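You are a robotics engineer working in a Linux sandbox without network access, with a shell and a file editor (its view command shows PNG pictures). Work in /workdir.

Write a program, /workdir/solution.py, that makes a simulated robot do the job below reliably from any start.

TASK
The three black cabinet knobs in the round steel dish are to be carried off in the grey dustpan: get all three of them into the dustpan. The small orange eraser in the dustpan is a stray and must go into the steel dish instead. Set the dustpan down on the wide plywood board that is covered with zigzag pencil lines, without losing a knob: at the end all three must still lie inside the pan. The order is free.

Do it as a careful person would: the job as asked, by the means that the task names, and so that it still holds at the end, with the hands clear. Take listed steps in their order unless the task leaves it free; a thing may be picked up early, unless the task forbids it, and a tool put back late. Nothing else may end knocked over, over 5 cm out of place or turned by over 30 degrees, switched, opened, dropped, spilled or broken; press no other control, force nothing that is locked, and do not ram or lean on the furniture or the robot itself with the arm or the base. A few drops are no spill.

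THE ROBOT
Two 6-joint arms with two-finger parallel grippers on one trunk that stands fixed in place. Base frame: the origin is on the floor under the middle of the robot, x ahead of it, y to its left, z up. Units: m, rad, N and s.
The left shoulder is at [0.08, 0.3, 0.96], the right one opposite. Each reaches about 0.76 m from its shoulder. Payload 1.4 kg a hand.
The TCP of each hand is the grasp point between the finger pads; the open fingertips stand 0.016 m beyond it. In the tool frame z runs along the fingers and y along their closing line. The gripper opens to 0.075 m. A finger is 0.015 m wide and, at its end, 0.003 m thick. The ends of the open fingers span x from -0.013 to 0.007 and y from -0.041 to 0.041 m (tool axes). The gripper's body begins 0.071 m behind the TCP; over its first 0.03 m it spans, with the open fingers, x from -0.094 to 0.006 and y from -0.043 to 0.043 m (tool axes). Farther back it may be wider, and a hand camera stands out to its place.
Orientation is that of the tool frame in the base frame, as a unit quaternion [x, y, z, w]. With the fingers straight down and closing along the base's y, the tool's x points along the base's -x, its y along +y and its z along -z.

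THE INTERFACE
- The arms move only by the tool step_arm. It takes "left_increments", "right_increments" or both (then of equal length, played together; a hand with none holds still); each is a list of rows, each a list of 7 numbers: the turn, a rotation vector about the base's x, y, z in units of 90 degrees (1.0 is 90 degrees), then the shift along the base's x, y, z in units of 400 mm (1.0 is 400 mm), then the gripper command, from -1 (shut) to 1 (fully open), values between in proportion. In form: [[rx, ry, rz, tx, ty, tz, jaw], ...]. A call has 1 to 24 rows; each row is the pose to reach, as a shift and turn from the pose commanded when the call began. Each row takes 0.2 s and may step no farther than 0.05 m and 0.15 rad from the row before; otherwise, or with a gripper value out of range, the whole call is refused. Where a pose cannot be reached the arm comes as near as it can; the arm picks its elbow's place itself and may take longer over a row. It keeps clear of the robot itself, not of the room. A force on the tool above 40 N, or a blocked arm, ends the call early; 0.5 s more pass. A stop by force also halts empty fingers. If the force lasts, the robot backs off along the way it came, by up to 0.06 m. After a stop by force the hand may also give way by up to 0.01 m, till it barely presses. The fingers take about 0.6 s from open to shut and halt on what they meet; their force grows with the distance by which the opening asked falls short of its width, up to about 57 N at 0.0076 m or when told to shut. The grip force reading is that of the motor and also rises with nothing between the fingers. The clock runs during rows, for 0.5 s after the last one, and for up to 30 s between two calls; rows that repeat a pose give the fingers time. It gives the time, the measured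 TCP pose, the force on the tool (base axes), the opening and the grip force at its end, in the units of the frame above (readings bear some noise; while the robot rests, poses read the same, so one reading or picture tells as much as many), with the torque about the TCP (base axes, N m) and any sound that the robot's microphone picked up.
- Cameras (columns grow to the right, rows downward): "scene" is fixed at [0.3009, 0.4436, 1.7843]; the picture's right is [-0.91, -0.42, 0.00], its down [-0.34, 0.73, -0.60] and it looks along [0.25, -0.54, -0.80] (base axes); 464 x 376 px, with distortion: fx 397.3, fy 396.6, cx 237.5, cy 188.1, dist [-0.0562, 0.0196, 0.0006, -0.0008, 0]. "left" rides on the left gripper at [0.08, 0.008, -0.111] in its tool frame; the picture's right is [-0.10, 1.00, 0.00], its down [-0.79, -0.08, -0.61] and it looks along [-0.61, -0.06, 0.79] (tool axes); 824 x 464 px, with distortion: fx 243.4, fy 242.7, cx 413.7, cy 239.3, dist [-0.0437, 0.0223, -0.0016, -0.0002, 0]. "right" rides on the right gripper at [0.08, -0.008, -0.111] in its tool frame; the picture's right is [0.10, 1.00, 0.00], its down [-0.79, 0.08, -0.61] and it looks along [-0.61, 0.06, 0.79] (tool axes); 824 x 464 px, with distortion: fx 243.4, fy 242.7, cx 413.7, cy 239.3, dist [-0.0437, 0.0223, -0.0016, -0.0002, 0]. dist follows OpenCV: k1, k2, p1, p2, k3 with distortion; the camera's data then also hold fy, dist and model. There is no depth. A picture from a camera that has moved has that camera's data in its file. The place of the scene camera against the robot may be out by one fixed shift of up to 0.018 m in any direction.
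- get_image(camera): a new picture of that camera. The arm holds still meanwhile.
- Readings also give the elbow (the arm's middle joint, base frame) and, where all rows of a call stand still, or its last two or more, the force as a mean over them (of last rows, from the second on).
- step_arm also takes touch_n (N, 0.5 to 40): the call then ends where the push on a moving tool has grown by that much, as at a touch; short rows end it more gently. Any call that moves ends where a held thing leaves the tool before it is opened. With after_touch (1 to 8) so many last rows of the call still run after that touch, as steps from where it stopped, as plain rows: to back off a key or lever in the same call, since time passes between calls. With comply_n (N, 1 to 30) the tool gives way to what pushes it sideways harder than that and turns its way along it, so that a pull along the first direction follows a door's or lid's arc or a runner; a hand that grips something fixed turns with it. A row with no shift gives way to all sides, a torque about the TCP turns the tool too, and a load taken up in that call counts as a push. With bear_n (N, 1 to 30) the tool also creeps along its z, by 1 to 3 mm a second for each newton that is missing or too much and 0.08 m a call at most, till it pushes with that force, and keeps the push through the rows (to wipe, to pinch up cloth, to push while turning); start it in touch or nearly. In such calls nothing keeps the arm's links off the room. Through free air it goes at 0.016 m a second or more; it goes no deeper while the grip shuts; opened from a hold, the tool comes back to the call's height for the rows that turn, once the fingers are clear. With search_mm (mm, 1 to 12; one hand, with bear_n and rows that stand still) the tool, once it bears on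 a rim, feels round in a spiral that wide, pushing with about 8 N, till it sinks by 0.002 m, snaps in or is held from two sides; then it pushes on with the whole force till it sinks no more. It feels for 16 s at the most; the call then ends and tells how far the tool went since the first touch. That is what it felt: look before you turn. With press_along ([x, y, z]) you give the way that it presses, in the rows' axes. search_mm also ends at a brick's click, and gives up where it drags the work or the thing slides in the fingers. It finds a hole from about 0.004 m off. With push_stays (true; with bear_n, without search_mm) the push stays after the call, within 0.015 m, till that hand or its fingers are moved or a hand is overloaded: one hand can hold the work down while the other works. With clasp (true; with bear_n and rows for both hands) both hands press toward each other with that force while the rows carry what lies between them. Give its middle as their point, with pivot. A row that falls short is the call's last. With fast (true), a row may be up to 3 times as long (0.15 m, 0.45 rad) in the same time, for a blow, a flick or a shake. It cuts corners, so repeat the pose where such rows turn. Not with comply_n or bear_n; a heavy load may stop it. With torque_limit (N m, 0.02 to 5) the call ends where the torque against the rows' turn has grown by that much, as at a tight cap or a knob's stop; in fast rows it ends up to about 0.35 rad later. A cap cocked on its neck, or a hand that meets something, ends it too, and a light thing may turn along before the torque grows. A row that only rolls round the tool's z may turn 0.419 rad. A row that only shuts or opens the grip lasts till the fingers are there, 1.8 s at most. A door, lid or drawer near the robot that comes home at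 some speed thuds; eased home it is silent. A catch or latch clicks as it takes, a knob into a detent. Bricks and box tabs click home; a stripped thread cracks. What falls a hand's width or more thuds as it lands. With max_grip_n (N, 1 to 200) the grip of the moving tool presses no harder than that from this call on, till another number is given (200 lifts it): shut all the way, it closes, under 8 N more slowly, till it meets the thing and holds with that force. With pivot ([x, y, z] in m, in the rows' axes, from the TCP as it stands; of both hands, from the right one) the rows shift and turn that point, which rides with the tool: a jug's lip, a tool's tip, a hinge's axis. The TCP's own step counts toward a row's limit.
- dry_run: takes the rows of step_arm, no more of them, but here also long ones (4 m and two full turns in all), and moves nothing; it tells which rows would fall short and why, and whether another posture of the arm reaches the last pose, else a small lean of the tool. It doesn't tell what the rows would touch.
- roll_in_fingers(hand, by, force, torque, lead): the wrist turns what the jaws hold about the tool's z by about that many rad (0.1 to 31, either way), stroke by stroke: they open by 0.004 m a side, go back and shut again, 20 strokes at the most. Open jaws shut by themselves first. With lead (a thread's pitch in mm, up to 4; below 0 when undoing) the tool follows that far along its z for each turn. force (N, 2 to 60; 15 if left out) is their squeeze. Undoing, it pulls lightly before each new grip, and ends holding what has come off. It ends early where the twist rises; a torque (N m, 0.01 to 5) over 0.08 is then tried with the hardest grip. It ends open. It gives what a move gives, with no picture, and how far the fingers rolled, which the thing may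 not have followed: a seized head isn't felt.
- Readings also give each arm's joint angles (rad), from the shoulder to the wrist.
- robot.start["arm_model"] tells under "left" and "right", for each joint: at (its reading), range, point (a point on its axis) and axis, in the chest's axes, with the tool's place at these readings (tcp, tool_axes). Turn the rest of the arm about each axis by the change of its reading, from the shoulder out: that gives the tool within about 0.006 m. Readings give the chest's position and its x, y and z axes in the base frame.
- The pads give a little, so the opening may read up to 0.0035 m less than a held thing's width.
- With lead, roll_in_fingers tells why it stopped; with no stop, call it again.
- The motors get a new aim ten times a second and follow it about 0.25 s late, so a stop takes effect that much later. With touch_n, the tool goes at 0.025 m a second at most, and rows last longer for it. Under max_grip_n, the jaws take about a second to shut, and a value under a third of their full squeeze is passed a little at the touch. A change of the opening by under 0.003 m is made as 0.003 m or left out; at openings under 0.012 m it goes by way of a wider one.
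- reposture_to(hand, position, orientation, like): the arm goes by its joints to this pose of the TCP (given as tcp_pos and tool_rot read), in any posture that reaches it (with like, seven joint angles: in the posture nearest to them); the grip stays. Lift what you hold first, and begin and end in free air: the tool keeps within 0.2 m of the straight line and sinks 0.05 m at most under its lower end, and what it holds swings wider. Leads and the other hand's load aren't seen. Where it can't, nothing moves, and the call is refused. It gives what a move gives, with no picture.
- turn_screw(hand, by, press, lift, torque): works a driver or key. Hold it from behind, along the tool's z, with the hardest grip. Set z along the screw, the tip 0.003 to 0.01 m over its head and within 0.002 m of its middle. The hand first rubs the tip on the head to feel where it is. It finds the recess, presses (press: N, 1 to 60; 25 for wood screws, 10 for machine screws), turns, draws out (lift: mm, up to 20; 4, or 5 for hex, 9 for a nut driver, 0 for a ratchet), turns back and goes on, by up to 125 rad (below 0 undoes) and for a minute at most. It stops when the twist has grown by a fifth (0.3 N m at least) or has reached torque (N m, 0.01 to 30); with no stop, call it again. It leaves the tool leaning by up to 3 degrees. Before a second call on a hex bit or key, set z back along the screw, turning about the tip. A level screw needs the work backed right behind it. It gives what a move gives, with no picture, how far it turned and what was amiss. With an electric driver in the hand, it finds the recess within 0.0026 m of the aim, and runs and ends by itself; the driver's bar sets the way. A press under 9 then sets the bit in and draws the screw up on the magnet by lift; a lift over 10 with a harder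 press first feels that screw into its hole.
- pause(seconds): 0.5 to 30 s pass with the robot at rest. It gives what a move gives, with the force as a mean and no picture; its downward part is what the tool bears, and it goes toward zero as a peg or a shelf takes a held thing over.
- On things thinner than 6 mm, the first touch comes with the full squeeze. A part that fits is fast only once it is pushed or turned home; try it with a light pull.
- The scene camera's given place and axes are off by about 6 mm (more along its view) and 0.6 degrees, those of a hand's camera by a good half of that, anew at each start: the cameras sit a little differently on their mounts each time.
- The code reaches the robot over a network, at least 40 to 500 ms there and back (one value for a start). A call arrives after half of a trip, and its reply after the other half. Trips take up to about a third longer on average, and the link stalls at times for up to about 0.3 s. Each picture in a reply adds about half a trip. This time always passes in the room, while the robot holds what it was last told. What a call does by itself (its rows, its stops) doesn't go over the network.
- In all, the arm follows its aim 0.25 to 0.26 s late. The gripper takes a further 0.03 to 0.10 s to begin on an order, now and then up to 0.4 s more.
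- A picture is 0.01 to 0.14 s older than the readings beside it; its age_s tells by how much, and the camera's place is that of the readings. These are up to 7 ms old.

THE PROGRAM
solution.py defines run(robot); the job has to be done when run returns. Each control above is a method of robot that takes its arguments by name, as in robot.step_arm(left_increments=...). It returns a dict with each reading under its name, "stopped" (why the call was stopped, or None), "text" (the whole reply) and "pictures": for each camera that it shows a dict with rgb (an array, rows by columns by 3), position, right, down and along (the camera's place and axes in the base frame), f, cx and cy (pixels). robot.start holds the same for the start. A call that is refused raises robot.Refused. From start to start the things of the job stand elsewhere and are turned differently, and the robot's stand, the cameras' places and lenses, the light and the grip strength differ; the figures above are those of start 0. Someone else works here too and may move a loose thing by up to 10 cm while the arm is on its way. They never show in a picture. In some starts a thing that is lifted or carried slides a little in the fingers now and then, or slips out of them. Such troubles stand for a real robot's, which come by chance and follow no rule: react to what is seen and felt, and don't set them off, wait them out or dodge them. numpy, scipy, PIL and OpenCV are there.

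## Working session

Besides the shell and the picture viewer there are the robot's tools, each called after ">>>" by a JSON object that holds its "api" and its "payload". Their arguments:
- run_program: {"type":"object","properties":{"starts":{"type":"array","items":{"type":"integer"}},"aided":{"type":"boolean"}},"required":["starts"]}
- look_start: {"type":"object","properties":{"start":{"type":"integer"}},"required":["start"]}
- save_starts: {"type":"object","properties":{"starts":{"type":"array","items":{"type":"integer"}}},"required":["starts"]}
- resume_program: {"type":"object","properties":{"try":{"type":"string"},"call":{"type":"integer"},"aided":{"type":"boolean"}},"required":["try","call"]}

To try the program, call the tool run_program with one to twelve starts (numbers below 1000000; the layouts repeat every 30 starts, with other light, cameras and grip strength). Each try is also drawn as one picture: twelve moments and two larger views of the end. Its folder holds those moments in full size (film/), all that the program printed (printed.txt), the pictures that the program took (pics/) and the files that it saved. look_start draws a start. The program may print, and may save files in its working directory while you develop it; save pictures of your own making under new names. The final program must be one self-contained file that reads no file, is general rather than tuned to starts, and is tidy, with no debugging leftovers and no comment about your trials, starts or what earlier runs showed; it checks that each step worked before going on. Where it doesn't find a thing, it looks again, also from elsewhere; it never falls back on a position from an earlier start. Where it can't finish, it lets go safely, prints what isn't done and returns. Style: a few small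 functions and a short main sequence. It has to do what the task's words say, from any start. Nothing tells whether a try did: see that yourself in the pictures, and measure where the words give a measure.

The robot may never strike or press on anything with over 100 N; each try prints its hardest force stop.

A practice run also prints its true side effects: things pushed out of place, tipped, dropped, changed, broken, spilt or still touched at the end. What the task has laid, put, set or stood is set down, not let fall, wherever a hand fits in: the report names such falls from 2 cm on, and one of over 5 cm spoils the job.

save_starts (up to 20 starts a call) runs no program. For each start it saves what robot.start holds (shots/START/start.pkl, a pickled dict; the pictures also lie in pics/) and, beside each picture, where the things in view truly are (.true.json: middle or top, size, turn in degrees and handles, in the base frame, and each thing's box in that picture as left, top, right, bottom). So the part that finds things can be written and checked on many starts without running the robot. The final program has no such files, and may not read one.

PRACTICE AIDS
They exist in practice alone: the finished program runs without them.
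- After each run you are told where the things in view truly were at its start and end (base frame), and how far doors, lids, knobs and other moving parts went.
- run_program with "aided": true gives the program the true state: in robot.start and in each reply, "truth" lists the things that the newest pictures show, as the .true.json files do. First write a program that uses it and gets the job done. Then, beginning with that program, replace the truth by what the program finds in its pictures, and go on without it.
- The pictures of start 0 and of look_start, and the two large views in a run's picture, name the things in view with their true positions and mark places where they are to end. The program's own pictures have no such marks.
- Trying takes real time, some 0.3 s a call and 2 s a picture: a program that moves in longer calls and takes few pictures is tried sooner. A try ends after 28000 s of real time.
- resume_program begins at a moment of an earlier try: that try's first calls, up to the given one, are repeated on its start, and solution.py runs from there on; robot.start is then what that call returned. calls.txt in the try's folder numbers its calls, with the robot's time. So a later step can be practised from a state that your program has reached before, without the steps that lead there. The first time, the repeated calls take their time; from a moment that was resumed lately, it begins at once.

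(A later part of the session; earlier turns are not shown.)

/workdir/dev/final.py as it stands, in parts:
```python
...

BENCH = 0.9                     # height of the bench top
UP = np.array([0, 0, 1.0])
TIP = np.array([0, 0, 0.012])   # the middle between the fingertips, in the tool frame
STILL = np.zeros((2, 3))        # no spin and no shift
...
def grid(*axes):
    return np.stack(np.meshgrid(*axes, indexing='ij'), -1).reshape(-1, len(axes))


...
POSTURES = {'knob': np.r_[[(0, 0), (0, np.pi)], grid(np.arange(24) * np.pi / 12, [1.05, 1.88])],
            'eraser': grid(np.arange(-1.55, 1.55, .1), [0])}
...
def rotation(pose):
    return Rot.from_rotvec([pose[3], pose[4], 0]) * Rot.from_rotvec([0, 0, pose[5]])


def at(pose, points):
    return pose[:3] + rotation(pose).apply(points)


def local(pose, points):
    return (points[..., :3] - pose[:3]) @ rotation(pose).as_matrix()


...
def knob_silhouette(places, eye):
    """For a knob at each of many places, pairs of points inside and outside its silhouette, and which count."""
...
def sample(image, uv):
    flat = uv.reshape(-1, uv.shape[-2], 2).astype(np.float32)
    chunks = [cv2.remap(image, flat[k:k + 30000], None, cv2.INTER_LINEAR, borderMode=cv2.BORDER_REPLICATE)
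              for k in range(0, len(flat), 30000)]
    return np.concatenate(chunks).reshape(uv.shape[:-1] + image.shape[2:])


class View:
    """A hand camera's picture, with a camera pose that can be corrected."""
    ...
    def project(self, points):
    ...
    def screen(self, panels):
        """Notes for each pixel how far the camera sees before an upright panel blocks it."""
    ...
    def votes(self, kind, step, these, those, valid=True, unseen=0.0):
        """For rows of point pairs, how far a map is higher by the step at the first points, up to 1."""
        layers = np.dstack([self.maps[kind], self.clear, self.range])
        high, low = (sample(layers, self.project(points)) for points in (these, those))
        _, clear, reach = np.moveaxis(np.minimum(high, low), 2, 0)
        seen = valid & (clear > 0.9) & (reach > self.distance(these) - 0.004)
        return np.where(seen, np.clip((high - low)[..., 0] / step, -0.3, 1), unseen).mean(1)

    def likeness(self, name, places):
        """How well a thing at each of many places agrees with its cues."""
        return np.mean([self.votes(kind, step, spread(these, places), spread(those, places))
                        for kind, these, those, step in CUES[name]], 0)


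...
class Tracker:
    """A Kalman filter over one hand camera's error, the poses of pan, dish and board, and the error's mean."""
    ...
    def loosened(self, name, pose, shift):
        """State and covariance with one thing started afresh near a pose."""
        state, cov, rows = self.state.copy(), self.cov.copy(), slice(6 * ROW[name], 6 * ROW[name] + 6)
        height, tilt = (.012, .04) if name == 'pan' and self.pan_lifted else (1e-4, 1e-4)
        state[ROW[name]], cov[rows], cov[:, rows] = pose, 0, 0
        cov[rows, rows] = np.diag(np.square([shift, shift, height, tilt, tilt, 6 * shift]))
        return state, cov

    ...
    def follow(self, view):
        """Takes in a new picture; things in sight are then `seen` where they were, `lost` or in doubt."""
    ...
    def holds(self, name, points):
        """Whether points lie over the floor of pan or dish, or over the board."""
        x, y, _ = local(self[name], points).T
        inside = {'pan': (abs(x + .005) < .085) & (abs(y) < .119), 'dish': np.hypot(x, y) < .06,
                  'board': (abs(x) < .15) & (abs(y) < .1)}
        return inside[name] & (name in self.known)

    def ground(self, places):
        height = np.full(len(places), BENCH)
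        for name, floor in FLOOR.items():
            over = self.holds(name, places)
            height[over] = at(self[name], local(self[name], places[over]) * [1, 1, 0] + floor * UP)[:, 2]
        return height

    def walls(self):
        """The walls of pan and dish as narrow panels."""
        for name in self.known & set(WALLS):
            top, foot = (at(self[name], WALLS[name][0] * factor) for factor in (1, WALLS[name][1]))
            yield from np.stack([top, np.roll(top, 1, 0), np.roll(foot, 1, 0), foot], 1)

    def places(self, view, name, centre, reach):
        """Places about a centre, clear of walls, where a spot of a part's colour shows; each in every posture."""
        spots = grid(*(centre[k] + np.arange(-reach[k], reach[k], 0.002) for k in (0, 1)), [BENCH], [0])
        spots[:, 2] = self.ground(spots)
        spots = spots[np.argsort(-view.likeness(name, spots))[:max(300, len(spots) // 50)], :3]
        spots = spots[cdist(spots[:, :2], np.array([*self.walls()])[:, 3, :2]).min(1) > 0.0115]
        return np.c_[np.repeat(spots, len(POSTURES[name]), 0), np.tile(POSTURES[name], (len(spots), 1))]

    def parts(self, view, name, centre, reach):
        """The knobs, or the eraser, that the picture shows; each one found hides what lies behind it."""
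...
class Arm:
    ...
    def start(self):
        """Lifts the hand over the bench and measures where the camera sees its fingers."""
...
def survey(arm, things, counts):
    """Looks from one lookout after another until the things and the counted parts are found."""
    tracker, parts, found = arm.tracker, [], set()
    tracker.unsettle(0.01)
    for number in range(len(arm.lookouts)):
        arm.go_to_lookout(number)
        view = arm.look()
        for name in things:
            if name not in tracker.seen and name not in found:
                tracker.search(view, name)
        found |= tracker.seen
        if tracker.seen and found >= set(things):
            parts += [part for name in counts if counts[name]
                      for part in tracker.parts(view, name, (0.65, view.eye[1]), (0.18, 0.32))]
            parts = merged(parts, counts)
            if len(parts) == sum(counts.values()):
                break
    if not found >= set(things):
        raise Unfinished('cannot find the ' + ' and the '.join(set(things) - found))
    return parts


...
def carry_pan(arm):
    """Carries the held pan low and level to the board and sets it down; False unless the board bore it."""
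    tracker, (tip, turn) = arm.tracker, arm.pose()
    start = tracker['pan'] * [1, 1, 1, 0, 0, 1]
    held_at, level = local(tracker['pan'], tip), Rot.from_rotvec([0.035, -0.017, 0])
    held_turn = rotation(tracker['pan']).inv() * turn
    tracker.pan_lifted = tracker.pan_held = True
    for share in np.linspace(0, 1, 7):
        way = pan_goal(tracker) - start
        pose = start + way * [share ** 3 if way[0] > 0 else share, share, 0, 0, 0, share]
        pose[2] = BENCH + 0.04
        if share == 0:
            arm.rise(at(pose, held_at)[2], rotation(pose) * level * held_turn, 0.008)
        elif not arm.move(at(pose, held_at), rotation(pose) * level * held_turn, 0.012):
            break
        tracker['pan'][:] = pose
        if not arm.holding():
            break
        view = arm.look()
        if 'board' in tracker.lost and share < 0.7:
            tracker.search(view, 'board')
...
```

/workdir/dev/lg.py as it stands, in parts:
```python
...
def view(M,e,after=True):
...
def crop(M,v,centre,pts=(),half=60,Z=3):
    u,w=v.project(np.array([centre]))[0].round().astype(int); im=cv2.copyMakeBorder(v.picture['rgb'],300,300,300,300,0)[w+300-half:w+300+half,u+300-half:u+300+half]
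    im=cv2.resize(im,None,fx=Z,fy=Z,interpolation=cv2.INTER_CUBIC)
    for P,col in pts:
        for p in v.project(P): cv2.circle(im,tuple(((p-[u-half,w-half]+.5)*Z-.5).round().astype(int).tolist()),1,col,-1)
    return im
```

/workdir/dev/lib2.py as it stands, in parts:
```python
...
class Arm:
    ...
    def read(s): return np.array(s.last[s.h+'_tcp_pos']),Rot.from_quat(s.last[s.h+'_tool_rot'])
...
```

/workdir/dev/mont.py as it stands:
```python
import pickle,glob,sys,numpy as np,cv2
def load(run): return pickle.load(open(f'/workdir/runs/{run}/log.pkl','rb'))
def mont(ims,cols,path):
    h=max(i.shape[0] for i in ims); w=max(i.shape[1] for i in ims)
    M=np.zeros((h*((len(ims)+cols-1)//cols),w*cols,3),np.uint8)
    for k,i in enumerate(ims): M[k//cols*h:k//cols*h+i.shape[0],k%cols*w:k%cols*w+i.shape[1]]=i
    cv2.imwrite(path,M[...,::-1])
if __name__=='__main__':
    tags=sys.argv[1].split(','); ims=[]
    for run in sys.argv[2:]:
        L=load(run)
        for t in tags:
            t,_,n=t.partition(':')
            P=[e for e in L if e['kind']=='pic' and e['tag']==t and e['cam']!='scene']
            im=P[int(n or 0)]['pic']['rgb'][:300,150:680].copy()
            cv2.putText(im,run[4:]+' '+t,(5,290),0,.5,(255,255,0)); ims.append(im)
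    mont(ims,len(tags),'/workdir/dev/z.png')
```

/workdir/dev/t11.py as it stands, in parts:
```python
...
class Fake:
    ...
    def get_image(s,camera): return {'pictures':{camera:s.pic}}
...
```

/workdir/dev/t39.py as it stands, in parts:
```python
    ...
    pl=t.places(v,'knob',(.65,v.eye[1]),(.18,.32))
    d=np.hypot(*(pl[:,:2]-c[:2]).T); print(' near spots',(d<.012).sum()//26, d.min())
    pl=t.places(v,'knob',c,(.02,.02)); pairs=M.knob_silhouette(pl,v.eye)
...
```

View /workdir/runs/030_start289/film.png

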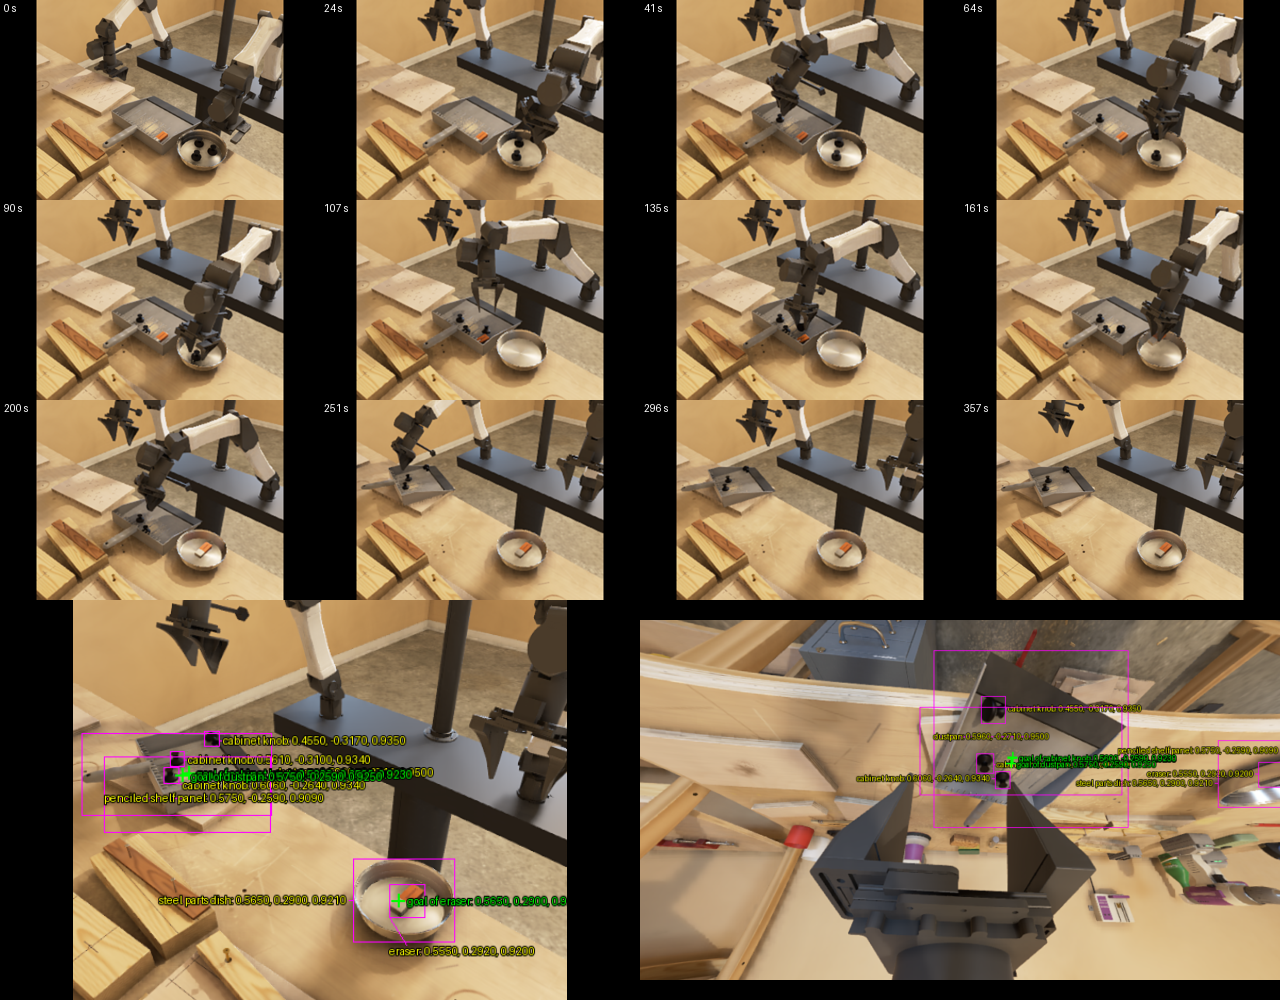

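```bash
cd /workdir/runs/030_start289 && ls pics/*.png | xargs -n1 basename | tr '\n' ' '; echo; cut -c1-150 calls.txt | sed -n '1,12p'; cat pics/$(ls pics | grep json | sed -n 8p)
```

```text
000_left.png 000_right.png 000_scene.png 003_left.png 007_right.png 009_left.png 012_left.png 014_left.png 021_left.png 027_left.png 040_left.png 043_left.png 045_left.png 057_left.png 062_left.png 075_left.png 078_left.png 080_left.png 087_left.png 096_left.png 099_left.png 101_left.png 107_left.png 110_left.png 112_left.png 115_left.png 117_left.png 124_left.png 126_left.png 130_left.png 132_left.png 134_left.png 142_left.png 147_left.png 163_left.png 166_left.png 168_left.png 170_left.png 177_left.png 179_left.png 181_left.png 195_left.png 198_right.png 200_right.png 202_right.png 211_right.png 213_right.png 216_right.png 218_right.png 220_right.png 222_right.png 224_right.png 242_right.png 244_right.png 246_right.png 248_right.png 250_right.png 254_left.png 256_left.png 258_left.png 260_left.png 264_right.png 266_right.png 268_right.png 270_right.png 274_left.png 276_left.png 278_left.png 280_left.png 283_right.png 286_right.png 288_right.png 290_right.png 293_left.png 295_left.png 298_left.png 300_left.png 
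1 1.5 s step_arm
2 3.2 s step_arm
3 3.5 s get_image
4 5.2 s step_arm
5 7.1 s step_arm
6 7.4 s get_image
7 8.5 s step_arm
8 8.8 s get_image
9 13.7 s step_arm
10 14.0 s get_image
11 16.3 s step_arm
12 16.5 s get_image
{"position": [0.4517, 0.4155, 1.026], "right": [0.7281, 0.6854, 0.0099], "down": [0.2824, -0.313, 0.9068], "along": [0.6245, -0.6575, -0.4215], "f": 243.4, "cx": 413.7, "cy": 239.3, "fy": 242.7, "dist": [-0.0437, 0.0223, -0.0016, -0.0002, 0], "model": "radial", "age_s": 0.02}
```

```bash
cd /workdir/runs/030_start289 && python3 - <<'E'
import cv2,numpy as np
names='096 099 101 107 110 112 115 117 124 126 130 132 134 142 163 166 168 170 177 179 181 195'.split()
fs=[n+'_left' for n in names]+[n+'_right' for n in '198 200 202 211 216 224 242 244'.split()]
ims=[]
for f in fs:
    im=cv2.imread(f'pics/{f}.png')[0:290,190:640]; im=cv2.resize(im,(320,206),interpolation=cv2.INTER_AREA); cv2.putText(im,f,(4,16),0,.55,(0,255,255),2); ims.append(im)
cv2.imwrite('/workdir/dev/z.png',np.vstack([np.hstack(ims[k:k+5]) for k in range(0,len(ims),5)]))
E
```

```text
(no output)
```

View /workdir/dev/z.png

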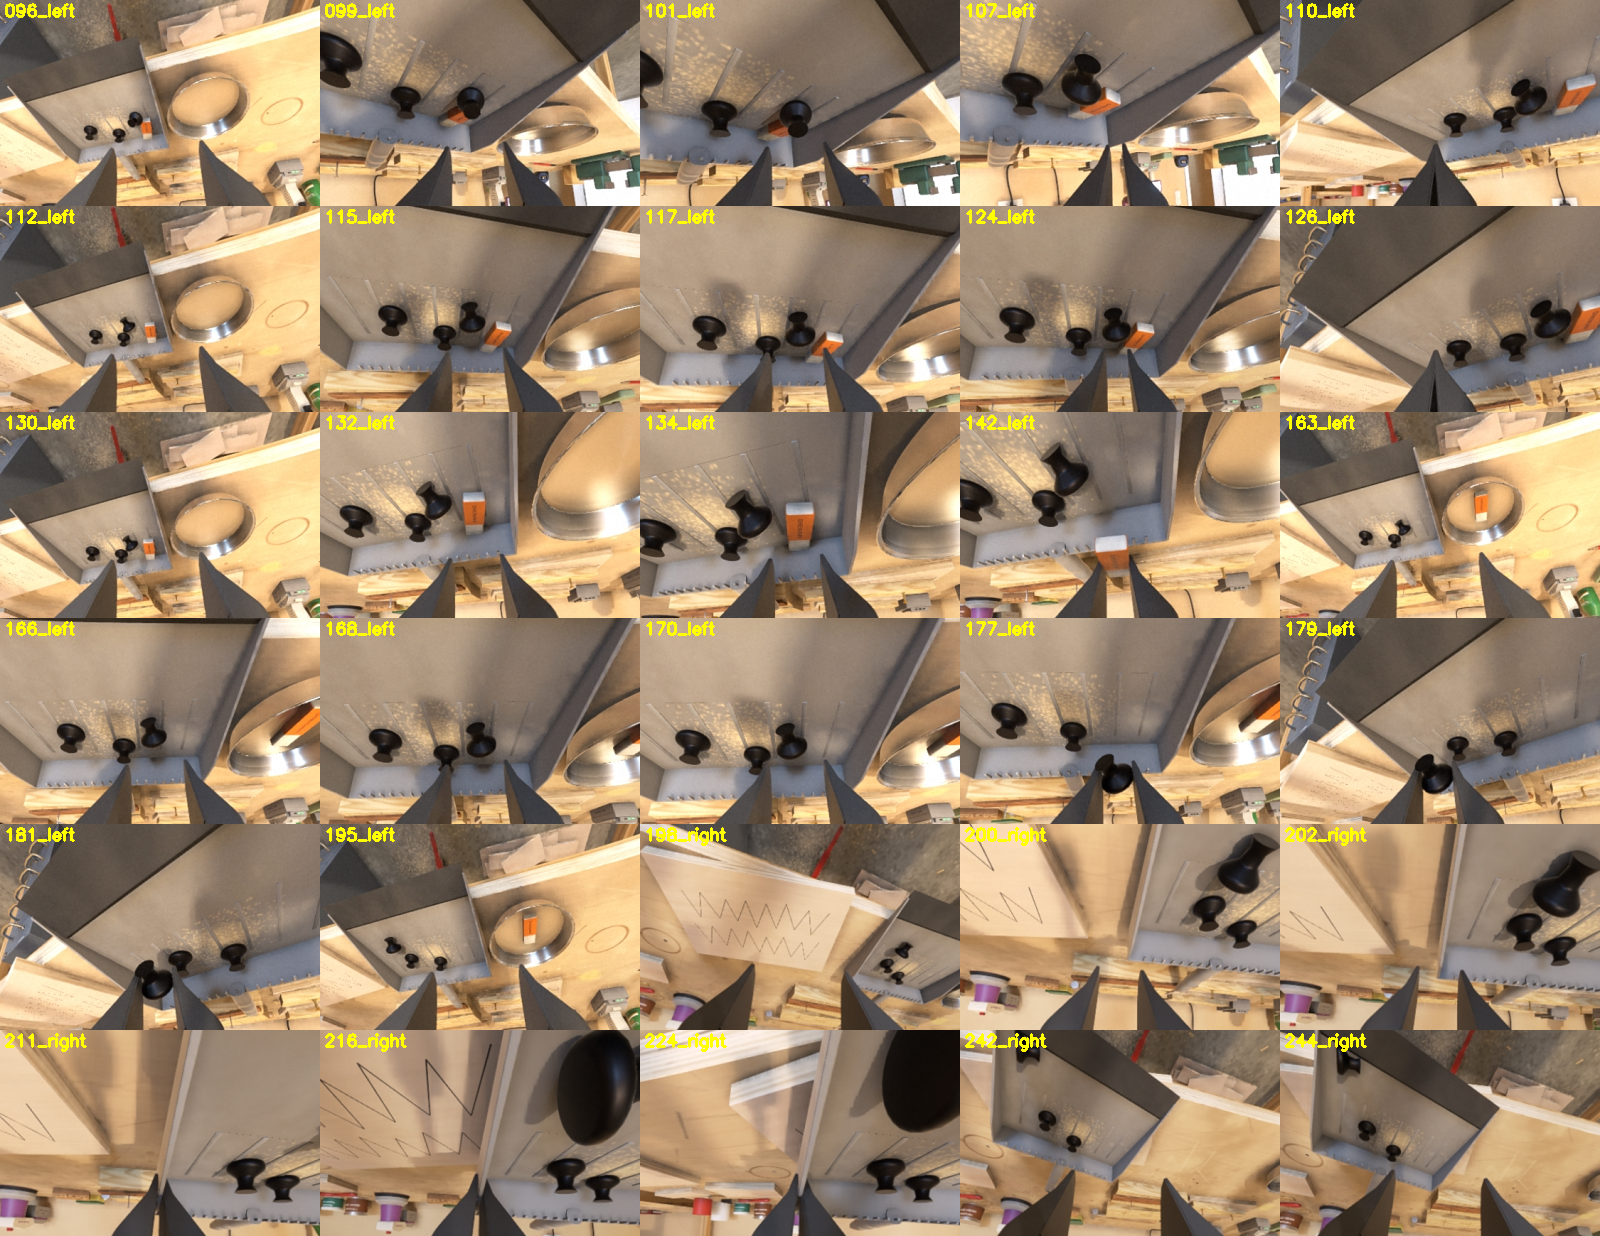

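```bash
cd /workdir/dev && export OMP_NUM_THREADS=1 OPENBLAS_NUM_THREADS=1 && cat > t42.py <<'E'
# knob at the lip, offline on plain runs
from lg import *
import importlib,sys,os
M=importlib.import_module(sys.argv[1] if len(sys.argv)>1 else 'final')
def load(run,n):
    p=json.load(open(f'/workdir/runs/{run}/pics/{n:03d}_right.json')); p={k:np.array(v) if isinstance(v,list) else v for k,v in p.items()}
    p['rgb']=cv2.imread(f'/workdir/runs/{run}/pics/{n:03d}_right.png')[...,::-1].copy(); return M.View(p)
CASES=[('030_start289',[242,244,246,248,250,264,266],(.56,-.259,-.314),(-.082,-.0876))]
fs=sorted(int(f.split('/')[-1][:3]) for f in glob.glob('/workdir/runs/026_start250/pics/*_right.png'))
CASES.append(('026_start250',fs[-1:],(.556,-.439,-.3),(-.0795,-.04)))
ims=[]
for run,ns,(x,y,yaw),k in CASES:
    t=M.Tracker(); t.pan_lifted=True; t.state,t.cov=t.loosened('pan',np.array([x,y,.918,0,0,yaw]),.002); t.known={'pan'}
    for n in ns:
        v=load(run,n); t.follow(v); v.screen(t.walls()); c=M.at(t['pan'],np.r_[k,.0035])
        pl=t.places(v,'knob',(.65,v.eye[1]),(.18,.32)); d=np.hypot(*(pl[:,:2]-c[:2]).T)
        print(run,n,t.seen,t['pan'].round(3),'eye',v.eye.round(2),'near spots',(d<.008).sum()//len(M.POSTURES['knob']),d.min().round(4))
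        sp=M.grid(c[0]+np.arange(-.012,.012,.002),c[1]+np.arange(-.012,.012,.002),[c[2]]); P=M.POSTURES['knob']
        pl=np.c_[np.repeat(sp,len(P),0),np.tile(P,(len(sp),1))]; pairs=M.knob_silhouette(pl,v.eye)
        s=v.votes('black',.8,*pairs,unseen=.45); j=s.argmax(); print('   best',M.local(t['pan'],pl[j]).round(3),pl[j,3:].round(2),s[j].round(2))
        hi,lo=(M.sample(v.maps['black'],v.project(p[j])) for p in pairs[:2]); print('  ',(hi-lo)[pairs[2][j]].round(1))
        try: ims.append(crop(M,v,c+.012*M.UP,[(pairs[0][j],(0,255,0)),(pairs[1][j][pairs[2][j]],(255,0,0))],half=36,Z=5))
        except Exception: pass
        print('   parts',[(M.local(t['pan'],p.place).round(3)[:2].tolist(),round(float(p.score),2)) for p in t.parts(v,'knob',(.65,v.eye[1]),(.18,.32))])
while len(ims)%4: ims.append(0*ims[0])
cv2.imwrite('z.png',np.vstack([np.hstack(ims[k:k+4]) for k in range(0,len(ims),4)])[...,::-1])
E
python3 t42.py
```

```text
030_start289 242 {'pan'} [ 0.56  -0.259  0.916 -0.001 -0.01  -0.319] eye [ 0.32 -0.23  1.18] near spots 0 0.0837
   best [-0.082 -0.088  0.003] [1.31 1.88] 0.64
   [ 0.2  0.7  0.2  1.5  0.7  0.7  0.8  0.7  0.7  1.   0.6  0.1  0.2  0.9
  1.6  0.7  1.3  0.7  0.2  0.9  1.2  1.1  0.9  0.6 -0.2 -0.1]
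   parts [([0.044, 0.009], 0.76), ([0.016, -0.049], 0.75)]
030_start289 244 {'pan'} [ 0.56  -0.259  0.916 -0.002 -0.01  -0.32 ] eye [ 0.33 -0.23  1.17] near spots 0 0.0823
   best [-0.082 -0.088  0.003] [1.31 1.88] 0.67
   [ 0.9  0.8  0.3  1.5  0.8  0.8  0.8  0.7  0.7  1.   0.6  0.3  0.3  0.9
  1.6  1.   1.3  0.8  0.1  0.8  1.1  1.   1.   0.7 -0.3 -0.1]
   parts [([0.016, -0.049], 0.74), ([0.044, 0.009], 0.72)]
030_start289 246 {'pan'} [ 0.56  -0.259  0.916 -0.003 -0.009 -0.318] eye [ 0.33 -0.37  1.17] near spots 0 0.0159
   best [-0.082 -0.088  0.004] [1.31 1.88] 0.87
   [1.  0.9 0.9 0.6 0.8 0.9 1.  1.2 1.2 0.7 0.6 0.6 0.8 0.8 0.5 0.8 0.8 0.7
 1.2 0.6 0.7 0.9 1.  0.9 0.8 1.1]
   parts [([0.045, 0.008], 0.79), ([0.016, -0.049], 0.76)]
030_start289 248 {'pan'} [ 0.56  -0.259  0.916 -0.003 -0.006 -0.319] eye [ 0.31 -0.32  1.19] near spots 0 0.0813
   best [-0.082 -0.088  0.004] [1.31 1.88] 0.82
   [0.8 0.8 0.4 1.  0.6 0.8 1.  1.  0.8 0.5 0.5 0.5 0.6 0.6 0.6 0.5 1.3 0.8
 1.  0.8 0.9 0.9 0.9 0.8 0.7 1.5]
   parts [([0.045, 0.008], 0.73), ([0.016, -0.049], 0.68)]
030_start289 250 {'pan'} [ 0.56  -0.258  0.916 -0.003 -0.006 -0.317] eye [ 0.36 -0.14  1.14] near spots 0 0.0843
   best [-0.09  -0.103  0.004] [0. 0.] 0.45
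   [ 0.  0.  0.  0.  0.  0.  0.  0.  0.  0. -0.  0.  0. -0.  0.  0.  0.  0.
  0.  0.]
   parts [([0.016, -0.049], 0.76), ([0.044, 0.009], 0.72)]
030_start289 264 {'pan'} [ 0.56  -0.258  0.916 -0.003 -0.005 -0.317] eye [ 0.32 -0.23  1.17] near spots 0 0.0837
   best [-0.082 -0.088  0.003] [1.31 1.88] 0.66
   [ 0.7  0.6  0.2  1.4  0.8  0.8  0.8  0.7  0.7  1.   0.6  0.3  0.3  0.9
  1.6  1.   1.3  0.8  0.1  0.8  1.1  1.   0.9  0.6 -0.3 -0.2]
   parts [([0.045, 0.009], 0.73), ([0.016, -0.049], 0.71)]
030_start289 266 {'pan'} [ 0.56  -0.258  0.916 -0.003 -0.005 -0.315] eye [ 0.33 -0.37  1.17] near spots 0 0.0161
   best [-0.081 -0.09   0.003] [1.31 1.88] 0.85
   [0.9 0.9 0.8 0.8 0.8 0.9 1.1 1.2 1.  0.9 0.7 0.8 0.9 1.  0.9 0.7 0.8 0.4
 0.9 0.7 0.5 1.  1.  0.6 0.4 1. ]
   parts [([0.045, 0.008], 0.76), ([0.016, -0.05], 0.74)]
026_start250 228 {'pan'} [ 0.556 -0.439  0.911 -0.     0.014 -0.3  ] eye [ 0.32 -0.37  1.17] near spots 24 0.0016
   best [-0.079 -0.042  0.003] [1.31 1.88] 0.67
   [ 0.7  0.5  0.7  0.8  0.8  0.8  0.7  0.7  0.7  0.8  0.5  0.2  0.2  0.2
  0.6  0.8  0.9  0.8 -0.1  0.4  0.9  0.8  0.8  0.8  0.1  0.2]
   parts [([-0.005, 0.013], 0.81), ([-0.041, 0.062], 0.78), ([-0.078, -0.041], 0.56)]
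```

View /workdir/dev/z.png

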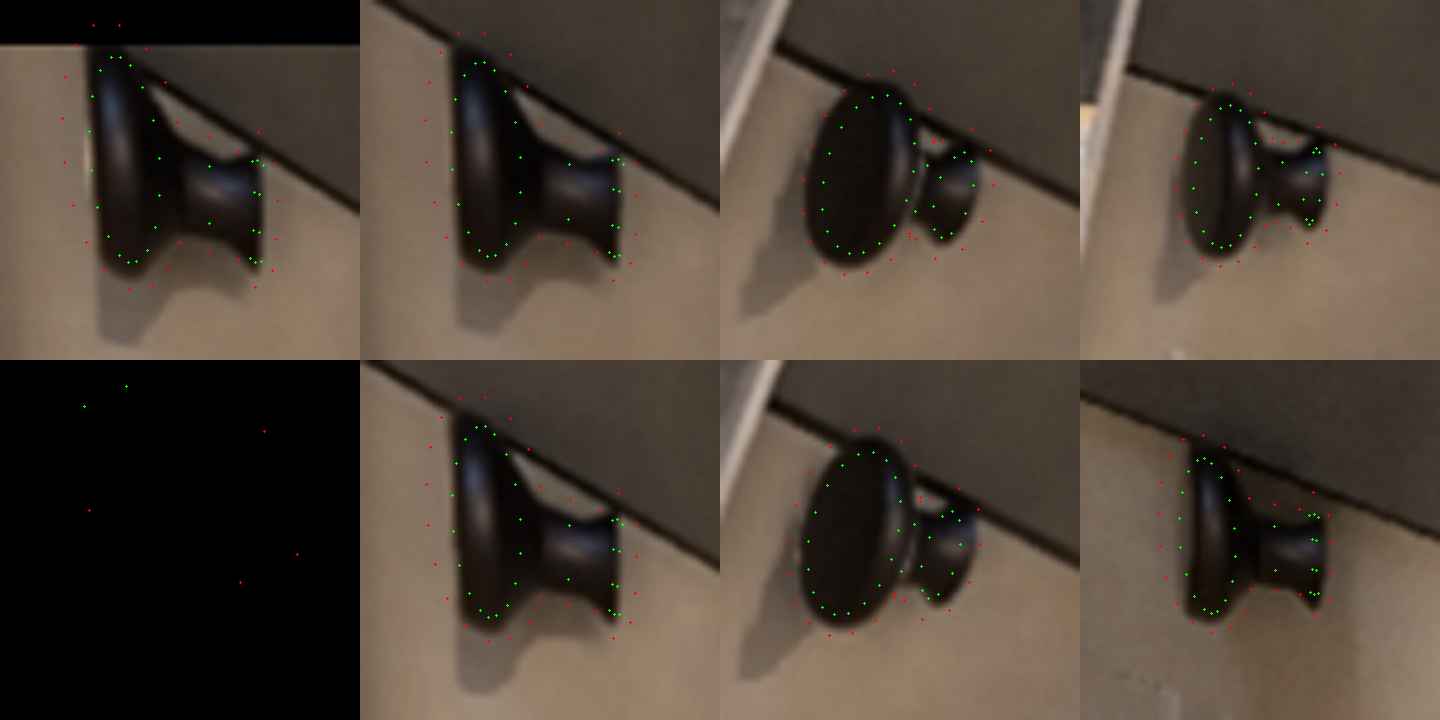

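```bash
cd /workdir/dev && export OMP_NUM_THREADS=1 OPENBLAS_NUM_THREADS=1 && python3 - <<'E'
s=open('final.py').read()
def rep(a,b):
    global s
    assert s.count(a)==1,a
    s=s.replace(a,b)
rep("BENCH = 0.9                     # height of the bench top\n","BENCH = 0.9                     # height of the bench top\nFRONT = 0.47                    # its nearest edge, which the pan's lip may overhang\n")
rep("""        spots[:, 2] = self.ground(spots)
""","""        spots[:, 2] = self.ground(spots)
        spots = spots[(spots[:, 0] > FRONT) | self.holds('pan', spots)]
""")
rep("(0.65, view.eye[1]), (0.18, 0.32)","(0.62, view.eye[1]), (0.21, 0.32)")
open('final.py','w').write(s)
E
sed -i 's/(.65,v.eye\[1\]),(.18,.32)/(.62,v.eye[1]),(.21,.32)/g' t42.py t41.py t22.py; python3 t42.py | grep -v "^   \[\|^  [ 0-9-]\{2\}[0-9. -]*\]*$" | grep "parts\|start"; sed -n '160,175p' ../runs/030_start289/calls.txt; awk '$4=="get_image"' ../runs/030_start289/calls.txt | awk '{printf "%s ",$1}'
```

```text
030_start289 242 {'pan'} [ 0.56  -0.259  0.916 -0.001 -0.01  -0.319] eye [ 0.32 -0.23  1.18] near spots 32 0.0005
   parts [([0.044, 0.009], 0.76), ([0.016, -0.049], 0.75), ([-0.082, -0.088], 0.58)]
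030_start289 244 {'pan'} [ 0.56  -0.259  0.916 -0.002 -0.01  -0.32 ] eye [ 0.33 -0.23  1.17] near spots 33 0.0007
   parts [([0.016, -0.049], 0.74), ([0.044, 0.009], 0.72), ([-0.082, -0.087], 0.63)]
030_start289 246 {'pan'} [ 0.56  -0.259  0.916 -0.003 -0.009 -0.318] eye [ 0.33 -0.37  1.17] near spots 31 0.0009
   parts [([0.045, 0.008], 0.79), ([-0.082, -0.088], 0.78), ([0.016, -0.049], 0.76)]
030_start289 248 {'pan'} [ 0.56  -0.259  0.916 -0.003 -0.006 -0.319] eye [ 0.31 -0.32  1.19] near spots 33 0.0014
   parts [([-0.082, -0.089], 0.74), ([0.045, 0.008], 0.73), ([0.016, -0.049], 0.68)]
030_start289 250 {'pan'} [ 0.56  -0.258  0.916 -0.003 -0.006 -0.317] eye [ 0.36 -0.14  1.14] near spots 0 0.0843
   parts [([0.016, -0.049], 0.76), ([0.044, 0.009], 0.72)]
030_start289 264 {'pan'} [ 0.56  -0.258  0.916 -0.003 -0.005 -0.317] eye [ 0.32 -0.23  1.17] near spots 33 0.001
   parts [([0.045, 0.009], 0.73), ([0.016, -0.049], 0.71), ([-0.082, -0.088], 0.57)]
030_start289 266 {'pan'} [ 0.56  -0.258  0.916 -0.003 -0.005 -0.315] eye [ 0.33 -0.37  1.17] near spots 32 0.0012
   parts [([-0.082, -0.089], 0.78), ([0.045, 0.008], 0.76), ([0.016, -0.05], 0.74)]
026_start250 228 {'pan'} [ 0.556 -0.439  0.911 -0.     0.014 -0.3  ] eye [ 0.32 -0.37  1.17] near spots 46 0.0009
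   parts [([-0.005, 0.013], 0.81), ([-0.041, 0.062], 0.78), ([-0.079, -0.041], 0.56)]
160 206.2 s step_arm
161 207.4 s step_arm
162 208.9 s step_arm
163 210.1 s step_arm
164 212.6 s step_arm
165 212.9 s get_image
166 216.1 s step_arm
167 217.2 s step_arm
168 217.5 s get_image
169 221.8 s step_arm
170 222.1 s get_image
171 223.5 s step_arm
172 223.8 s get_image
173 225.7 s step_arm
174 226.7 s step_arm
175 227.8 s step_arm
3 6 8 10 12 18 22 33 35 37 47 51 62 64 66 72 79 81 83 88 90 92 94 96 102 104 107 109 111 118 122 137 139 141 143 149 151 153 165 168 170 172 180 182 184 186 188 190 192 208 210 212 214 216 219 221 223 225 228 230 232 234 237 239 241 243 246 248 250 252 255 257 259 261 
```

```bash
cd /workdir/dev && export OMP_NUM_THREADS=1 OPENBLAS_NUM_THREADS=1 && python3 - <<'E'
s=open('final.py').read()
def rep(a,b):
    global s
    assert s.count(a)==1,a
    s=s.replace(a,b)
rep("""        spots = spots[(spots[:, 0] > FRONT) | self.holds('pan', spots)]
        spots = spots[np.argsort(-view.likeness(name, spots))[:max(300, len(spots) // 50)], :3]
""","""        borne = (spots[:, 0] > FRONT) | self.holds('pan', spots)
        spots = spots[np.argsort(-view.likeness(name, spots) * borne)[:max(300, len(spots) // 50)], :3]
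""")
open('final.py','w').write(s)
E
python3 t42.py | grep "parts"
cat > again.py <<'E'

# experiment: resume anywhere with the whole program
_whole = _run
def _run(robot):
    robot.start.setdefault('pictures', {})
    for h in ('left', 'right'): robot.start['pictures'][h] = robot.get_image(camera=h)['pictures'][h]
    _whole(robot)
E
cat final.py wrap.py again.py > ../solution.py
```

```text
   parts [([0.044, 0.009], 0.76), ([0.016, -0.049], 0.75), ([-0.082, -0.088], 0.58)]
   parts [([0.016, -0.049], 0.74), ([0.044, 0.009], 0.72), ([-0.082, -0.087], 0.63)]
   parts [([0.045, 0.008], 0.79), ([-0.082, -0.088], 0.78), ([0.016, -0.049], 0.76)]
   parts [([-0.082, -0.089], 0.74), ([0.045, 0.008], 0.73), ([0.016, -0.049], 0.68)]
   parts [([0.016, -0.049], 0.76), ([0.044, 0.009], 0.72)]
   parts [([0.045, 0.009], 0.73), ([0.016, -0.049], 0.71), ([-0.082, -0.088], 0.57)]
   parts [([-0.082, -0.089], 0.78), ([0.045, 0.008], 0.76), ([0.016, -0.05], 0.74)]
   parts [([-0.005, 0.013], 0.81), ([-0.041, 0.062], 0.78), ([-0.079, -0.041], 0.56)]
```

>>> {"api": "resume_program", "payload": {"try": "030_start289", "call": 166, "aided": true}}

```text
start 289: the program ran to its end; ended at 317 s after 85 calls; force stops 0; side effects: none; picture: runs/031_start289/film.png
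truly, at the start (base frame, m): cabinet knob middle [0.54, 0.315, 0.926], turned 0.0 degrees; dustpan middle [0.598, 0.08, 0.932], turned -180.0 degrees; cabinet knob middle [0.54, 0.265, 0.926], turned 0.0 degrees; eraser middle [0.6, 0.15, 0.909], turned 0.0 degrees; steel parts dish middle [0.565, 0.29, 0.921], turned 0.0 degrees; cabinet knob middle [0.59, 0.29, 0.926], turned 0.0 degrees; dustpan top [0.56, 0.08, 0.905], turned -180.0 degrees; penciled shelf panel middle [0.575, -0.259, 0.909], turned -82.0 degrees; cleat middle [0.819, 0.253, 0.927], turned -95.0 degrees; first cleat screw middle [0.825, 0.323, 0.945], slid to 0.0 (shut 0.0, open 0.024); second cleat screw middle [0.812, 0.184, 0.945], slid to 0.0 (shut 0.0, open 0.024); shelf end middle [0.844, 0.26, 0.909], turned -84.0 degrees
truly, at the end (base frame, m): cabinet knob middle [0.561, -0.309, 0.934], turned -4.0 degrees; dustpan middle [0.597, -0.27, 0.95], turned 162.0 degrees; cabinet knob middle [0.624, -0.197, 0.934], turned 160.0 degrees; eraser middle [0.555, 0.292, 0.92], turned -1.0 degrees; steel parts dish middle [0.565, 0.29, 0.921], turned 0.0 degrees; cabinet knob middle [0.607, -0.263, 0.934], turned -69.0 degrees; dustpan top [0.561, -0.259, 0.923], turned 162.0 degrees; penciled shelf panel middle [0.575, -0.259, 0.909], turned -82.0 degrees; second nail middle [0.798, -0.084, 0.958], slid to 0.0 (shut 0.0, open 0.026); trim strip middle [0.795, -0.024, 0.941], turned -87.0 degrees; first nail middle [0.792, 0.036, 0.958], slid to 0.0 (shut 0.0, open 0.026); pine batten middle [0.807, -0.02, 0.919], turned -94.0 degrees
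truly, parts that move: first cleat screw slides from 0 (shut) to 24 (open) mm: 0 at the start, 0 to 0 on the way, 0 at the end; second cleat screw slides from 0 (shut) to 24 (open) mm: 0 at the start, 0 to 0 on the way, 0 at the end; first nail slides from 0 (shut) to 26 (open) mm: 0 at the start, 0 to 0 on the way, 0 at the end; second nail slides from 0 (shut) to 26 (open) mm: 0 at the start, 0 to 0 on the way, 0 at the end; vise handle turns from 0 (shut) to 360 (open) degrees: -0 at the start, -0 to -0 on the way, -0 at the end
calls 83 real 113s lost 0 picks 1 backs 0 searches 4 far 0
```

```bash
cd /workdir && grep -n "GRIP\|FIND\|TRUE\|LOWERED\|grip" runs/031_start289/trace.txt | cut -c1-230 | tail -32
```

```text
1:      TRUE knob [577, 34, 916] y14 t0; knob [519, 28, 917] y-67 t107; knob [605, 92, 916] y-51 t0; pan [598, 82, 932] y-180 t0; eraser [555, 292, 920] y-1 t0; dish [565, 290, 921] y0 t0; board [575, -259, 909] y-82 t0
10:      FIND knob  -> [585, 35, 903] y0 t0 0.78; [613, 92, 903] y0 t0 0.77; [528, 28, 903] y172 t107 0.72;
11:      FIND eraser  -> [552, 290, 914] y0 t0 0.98;
23:      LOWERED [-1, 1, -3]
24:19 244s r take_pan/grip d [0, 0, 0] at [578, -36, 924] [1, 43] F [1, 1, 0] Tx 0.0 w 0.0027 q4 1.04  
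30:      TRUE knob [579, 36, 960] y14 t2; knob [510, 62, 959] y-176 t110; knob [607, 94, 962] y-51 t2; pan [600, 83, 977] y180 t2
33:      TRUE knob [573, -21, 963] y10 t2; knob [515, -25, 962] y-60 t108; knob [605, 35, 965] y-54 t2; pan [598, 25, 981] y176 t2
36:      TRUE knob [571, -79, 960] y8 t2; knob [469, -107, 958] y175 t106; knob [605, -24, 962] y-57 t2; pan [597, -34, 977] y174 t2
39:      TRUE knob [567, -138, 960] y5 t2; knob [463, -161, 959] y173 t106; knob [604, -85, 963] y-59 t2; pan [595, -94, 978] y171 t2
42:      TRUE knob [566, -193, 957] y1 t2; knob [461, -210, 956] y169 t106; knob [607, -142, 959] y-63 t2; pan [598, -151, 975] y167 t2
45:      TRUE knob [563, -251, 960] y-2 t2; knob [457, -262, 958] y166 t106; knob [606, -203, 962] y-66 t2; pan [596, -211, 977] y164 t2
48:      TRUE knob [561, -308, 960] y-4 t2; knob [454, -314, 958] y163 t106; knob [606, -262, 962] y-69 t2; pan [596, -269, 978] y162 t2
60:      LOWERED [3, 1, -2]
61:      TRUE knob [561, -309, 934] y-4 t0; knob [465, -317, 935] y156 t108; knob [607, -263, 934] y-69 t0; pan [597, -270, 950] y162 t0
62:49 276s r carry_pan/release/grip d [0, 0, 0] at [542, -375, 939] [-17, 43] F [1, 0, 2] Tx -0.04 w 0.0337 q4 1.70  
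69:      FIND knob  -> [604, -262, 921] y0 t0 0.75; [559, -309, 921] y0 t0 0.73; [462, -316, 921] y90 t107 0.72;
70:      GRIP knob [462, -316, 921] slant -0.15 [1, 3, 10] open 48 cost 1.6
73:      FIND knob [462, -316] -> [465, -316, 920] y90 t107 0.69;
76:      FIND knob [462, -316] -> [465, -316, 920] y90 t107 0.71;
80:      LOWERED [0, 0, 1]
81:64 296s r gather_strays/pick/grip d [0, 0, 0] at [466, -317, 930] [-11, 29] F [-2, 1, 0] Tx -0.01 w 0.0301 q4 1.76  
85:      TRUE knob [468, -317, 990] y149 t108
88:      TRUE knob [602, -214, 1010] y173 t110
91:      TRUE knob [614, -204, 966] y172 t109
98:      LOWERED [0, 0, -1]
99:      TRUE knob [623, -202, 937] y-171 t90
100:79 312s r gather_strays/put/release/grip d [0, 0, 0] at [618, -200, 928] [10, 36] F [-3, -1, 0] Tx 0.01 w 0.0393 q4 0.98  
105:      TRUE knob [624, -197, 934] y160 t108
106:      FIND knob  -> [604, -260, 921] y0 t0 0.74; [559, -307, 921] y0 t0 0.71; [621, -194, 921] y99 t107 0.53;
```

View /workdir/runs/030_start287/film.png

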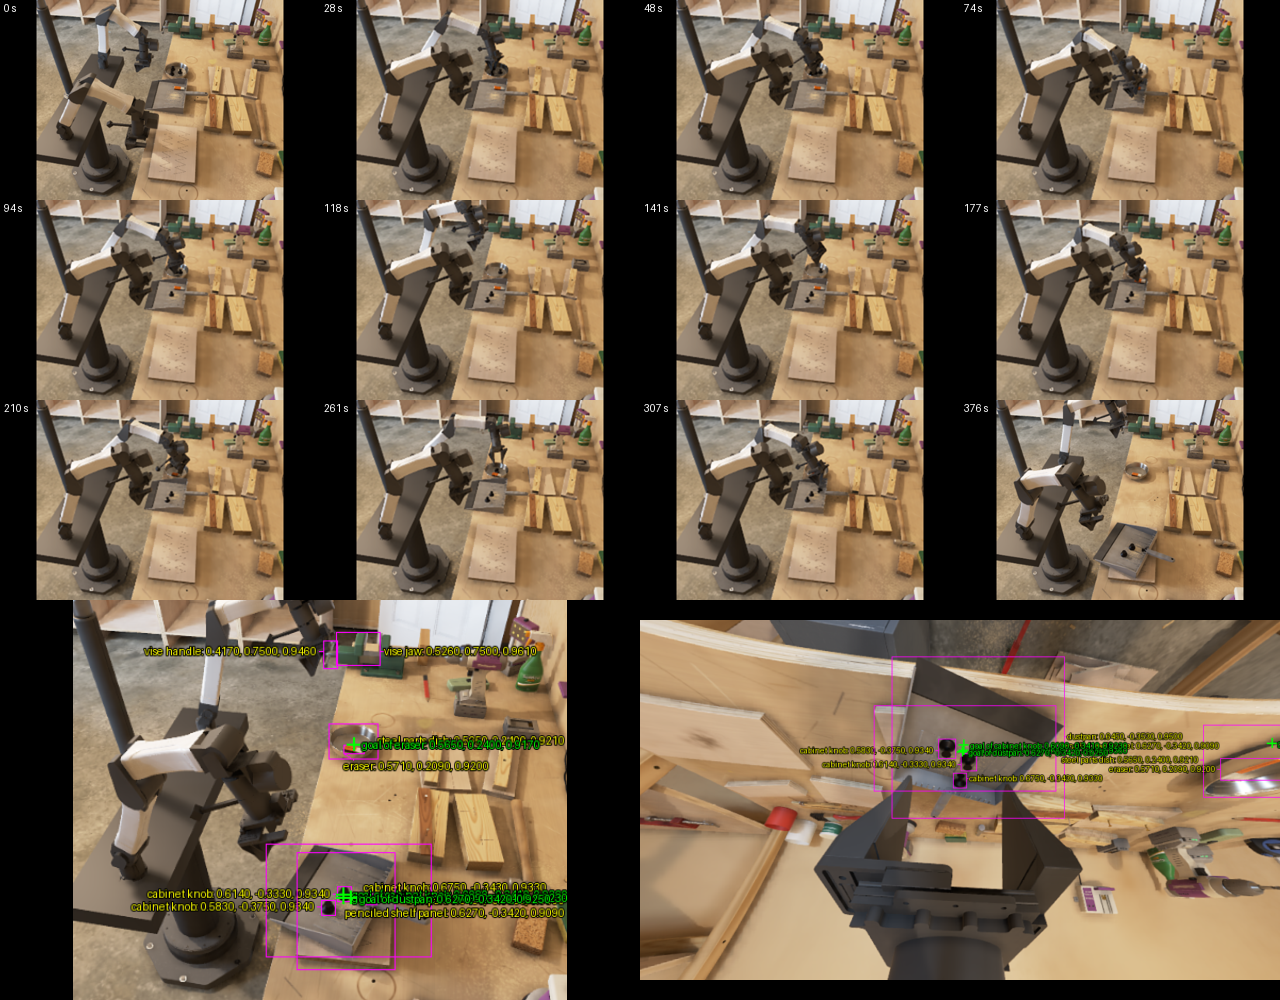

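```bash
cd /workdir/dev && export OMP_NUM_THREADS=1 OPENBLAS_NUM_THREADS=1 && cat > t43.py <<'E'
# pan pitch/roll while carried, from true knob and pan heights
from lg import *
for d in sorted(sum((glob.glob(f'/workdir/runs/{r}_start*') for r in sys.argv[1:]),[])):
    L=pickle.load(open(d+'/log2.pkl','rb')); out=[]
    for e in L:
        if e['tag']!='carry_pan/look' or not e['truth']: continue
        K=[t for t in e['truth'] if t['name']=='cabinet knob' and 'centre' in t]; P=[t for t in e['truth'] if t['name']=='dustpan' and 'centre' in t]
        if not P: continue
        if not out: print({k:v for k,v in P[0].items() if k not in('box',)}) if d.endswith(('start0','start289')) else 0
        p=np.array(P[0]['centre']); a=np.radians(P[0]['yaw']-180); R=np.array([[np.cos(a),np.sin(a)],[-np.sin(a),np.cos(a)]])
        A=[[1,0,0]]+[[1,*R@(np.array(k['centre'])-p)[:2]] for k in K]; b=[p[2]-.032]+[k['centre'][2]-.0162 for k in K]
        if len(A)>=3: s=np.linalg.lstsq(np.array(A),np.array(b),rcond=None)[0]; out.append([s[0]-.9,np.degrees(s[1]),np.degrees(s[2]),P[0]['tilt']])
    if out: print(d[-12:],len(out),'lift, back-up deg, left-up deg, tilt',np.mean(out,0).round(3),'min lift',np.min(out,0)[0].round(3))
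E
python3 t43.py 021 024 031
```

```text
{'name': 'dustpan', 'centre': [0.598, 0.03, 0.972], 'size': [0.343, 0.245, 0.064], 'yaw': -180.0, 'tilt': 1, 'foot_top_z': [0.935, 1.008], 'handles': [[0.717, 0.03, 0.991]]}
s/021_start0 7 lift, back-up deg, left-up deg, tilt [0.045 0.788 1.324 2.   ] min lift 0.04
s/021_start1 7 lift, back-up deg, left-up deg, tilt [0.044 0.394 1.653 1.857] min lift 0.031
s/021_start2 7 lift, back-up deg, left-up deg, tilt [0.047 0.927 2.227 2.571] min lift 0.041
s/021_start3 7 lift, back-up deg, left-up deg, tilt [0.044 1.724 1.45  2.857] min lift 0.036
s/021_start5 7 lift, back-up deg, left-up deg, tilt [0.045 0.926 1.578 2.   ] min lift 0.042
s/021_start6 7 lift, back-up deg, left-up deg, tilt [0.046 0.973 1.364 2.143] min lift 0.042
024_start203 7 lift, back-up deg, left-up deg, tilt [0.044 0.606 1.379 1.857] min lift 0.036
024_start213 7 lift, back-up deg, left-up deg, tilt [0.045 0.374 1.932 2.   ] min lift 0.041
024_start224 7 lift, back-up deg, left-up deg, tilt [0.044 0.982 1.035 1.857] min lift 0.036
024_start225 7 lift, back-up deg, left-up deg, tilt [0.044 0.505 1.619 2.   ] min lift 0.036
024_start226 7 lift, back-up deg, left-up deg, tilt [0.042 0.238 1.129 1.429] min lift 0.037
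024_start227 7 lift, back-up deg, left-up deg, tilt [0.046 0.33  1.754 1.714] min lift 0.038
{'name': 'dustpan', 'centre': [0.6, 0.083, 0.977], 'size': [0.343, 0.245, 0.064], 'yaw': 180.0, 'tilt': 2, 'foot_top_z': [0.938, 1.016], 'handles': [[0.718, 0.083, 0.998]]}
031_start289 7 lift, back-up deg, left-up deg, tilt [0.046 0.352 1.952 2.   ] min lift 0.043
```

```bash
cd /workdir/dev && python3 - <<'E'
s=open('final.py').read()
def rep(a,b,n=1):
    global s
    assert s.count(a)==n,a
    s=s.replace(a,b)
rep('"""Carries the held pan low and level to the board and sets it down; False unless the board bore it."""',
    '"""Carries the held pan low, its lip a little raised, and sets it down; False unless the board bore it."""')
rep("held_at, level = local(tracker['pan'], tip), Rot.from_rotvec([0.035, -0.017, 0])","held_at, cant = local(tracker['pan'], tip), Rot.from_rotvec([0.035, 0.022, 0])")
rep("rotation(pose) * level * held_turn","rotation(pose) * cant * held_turn",2)
open('final.py','w').write(s)
E
cat final.py wrap.py again.py > ../solution.py
```

```text
(no output)
```

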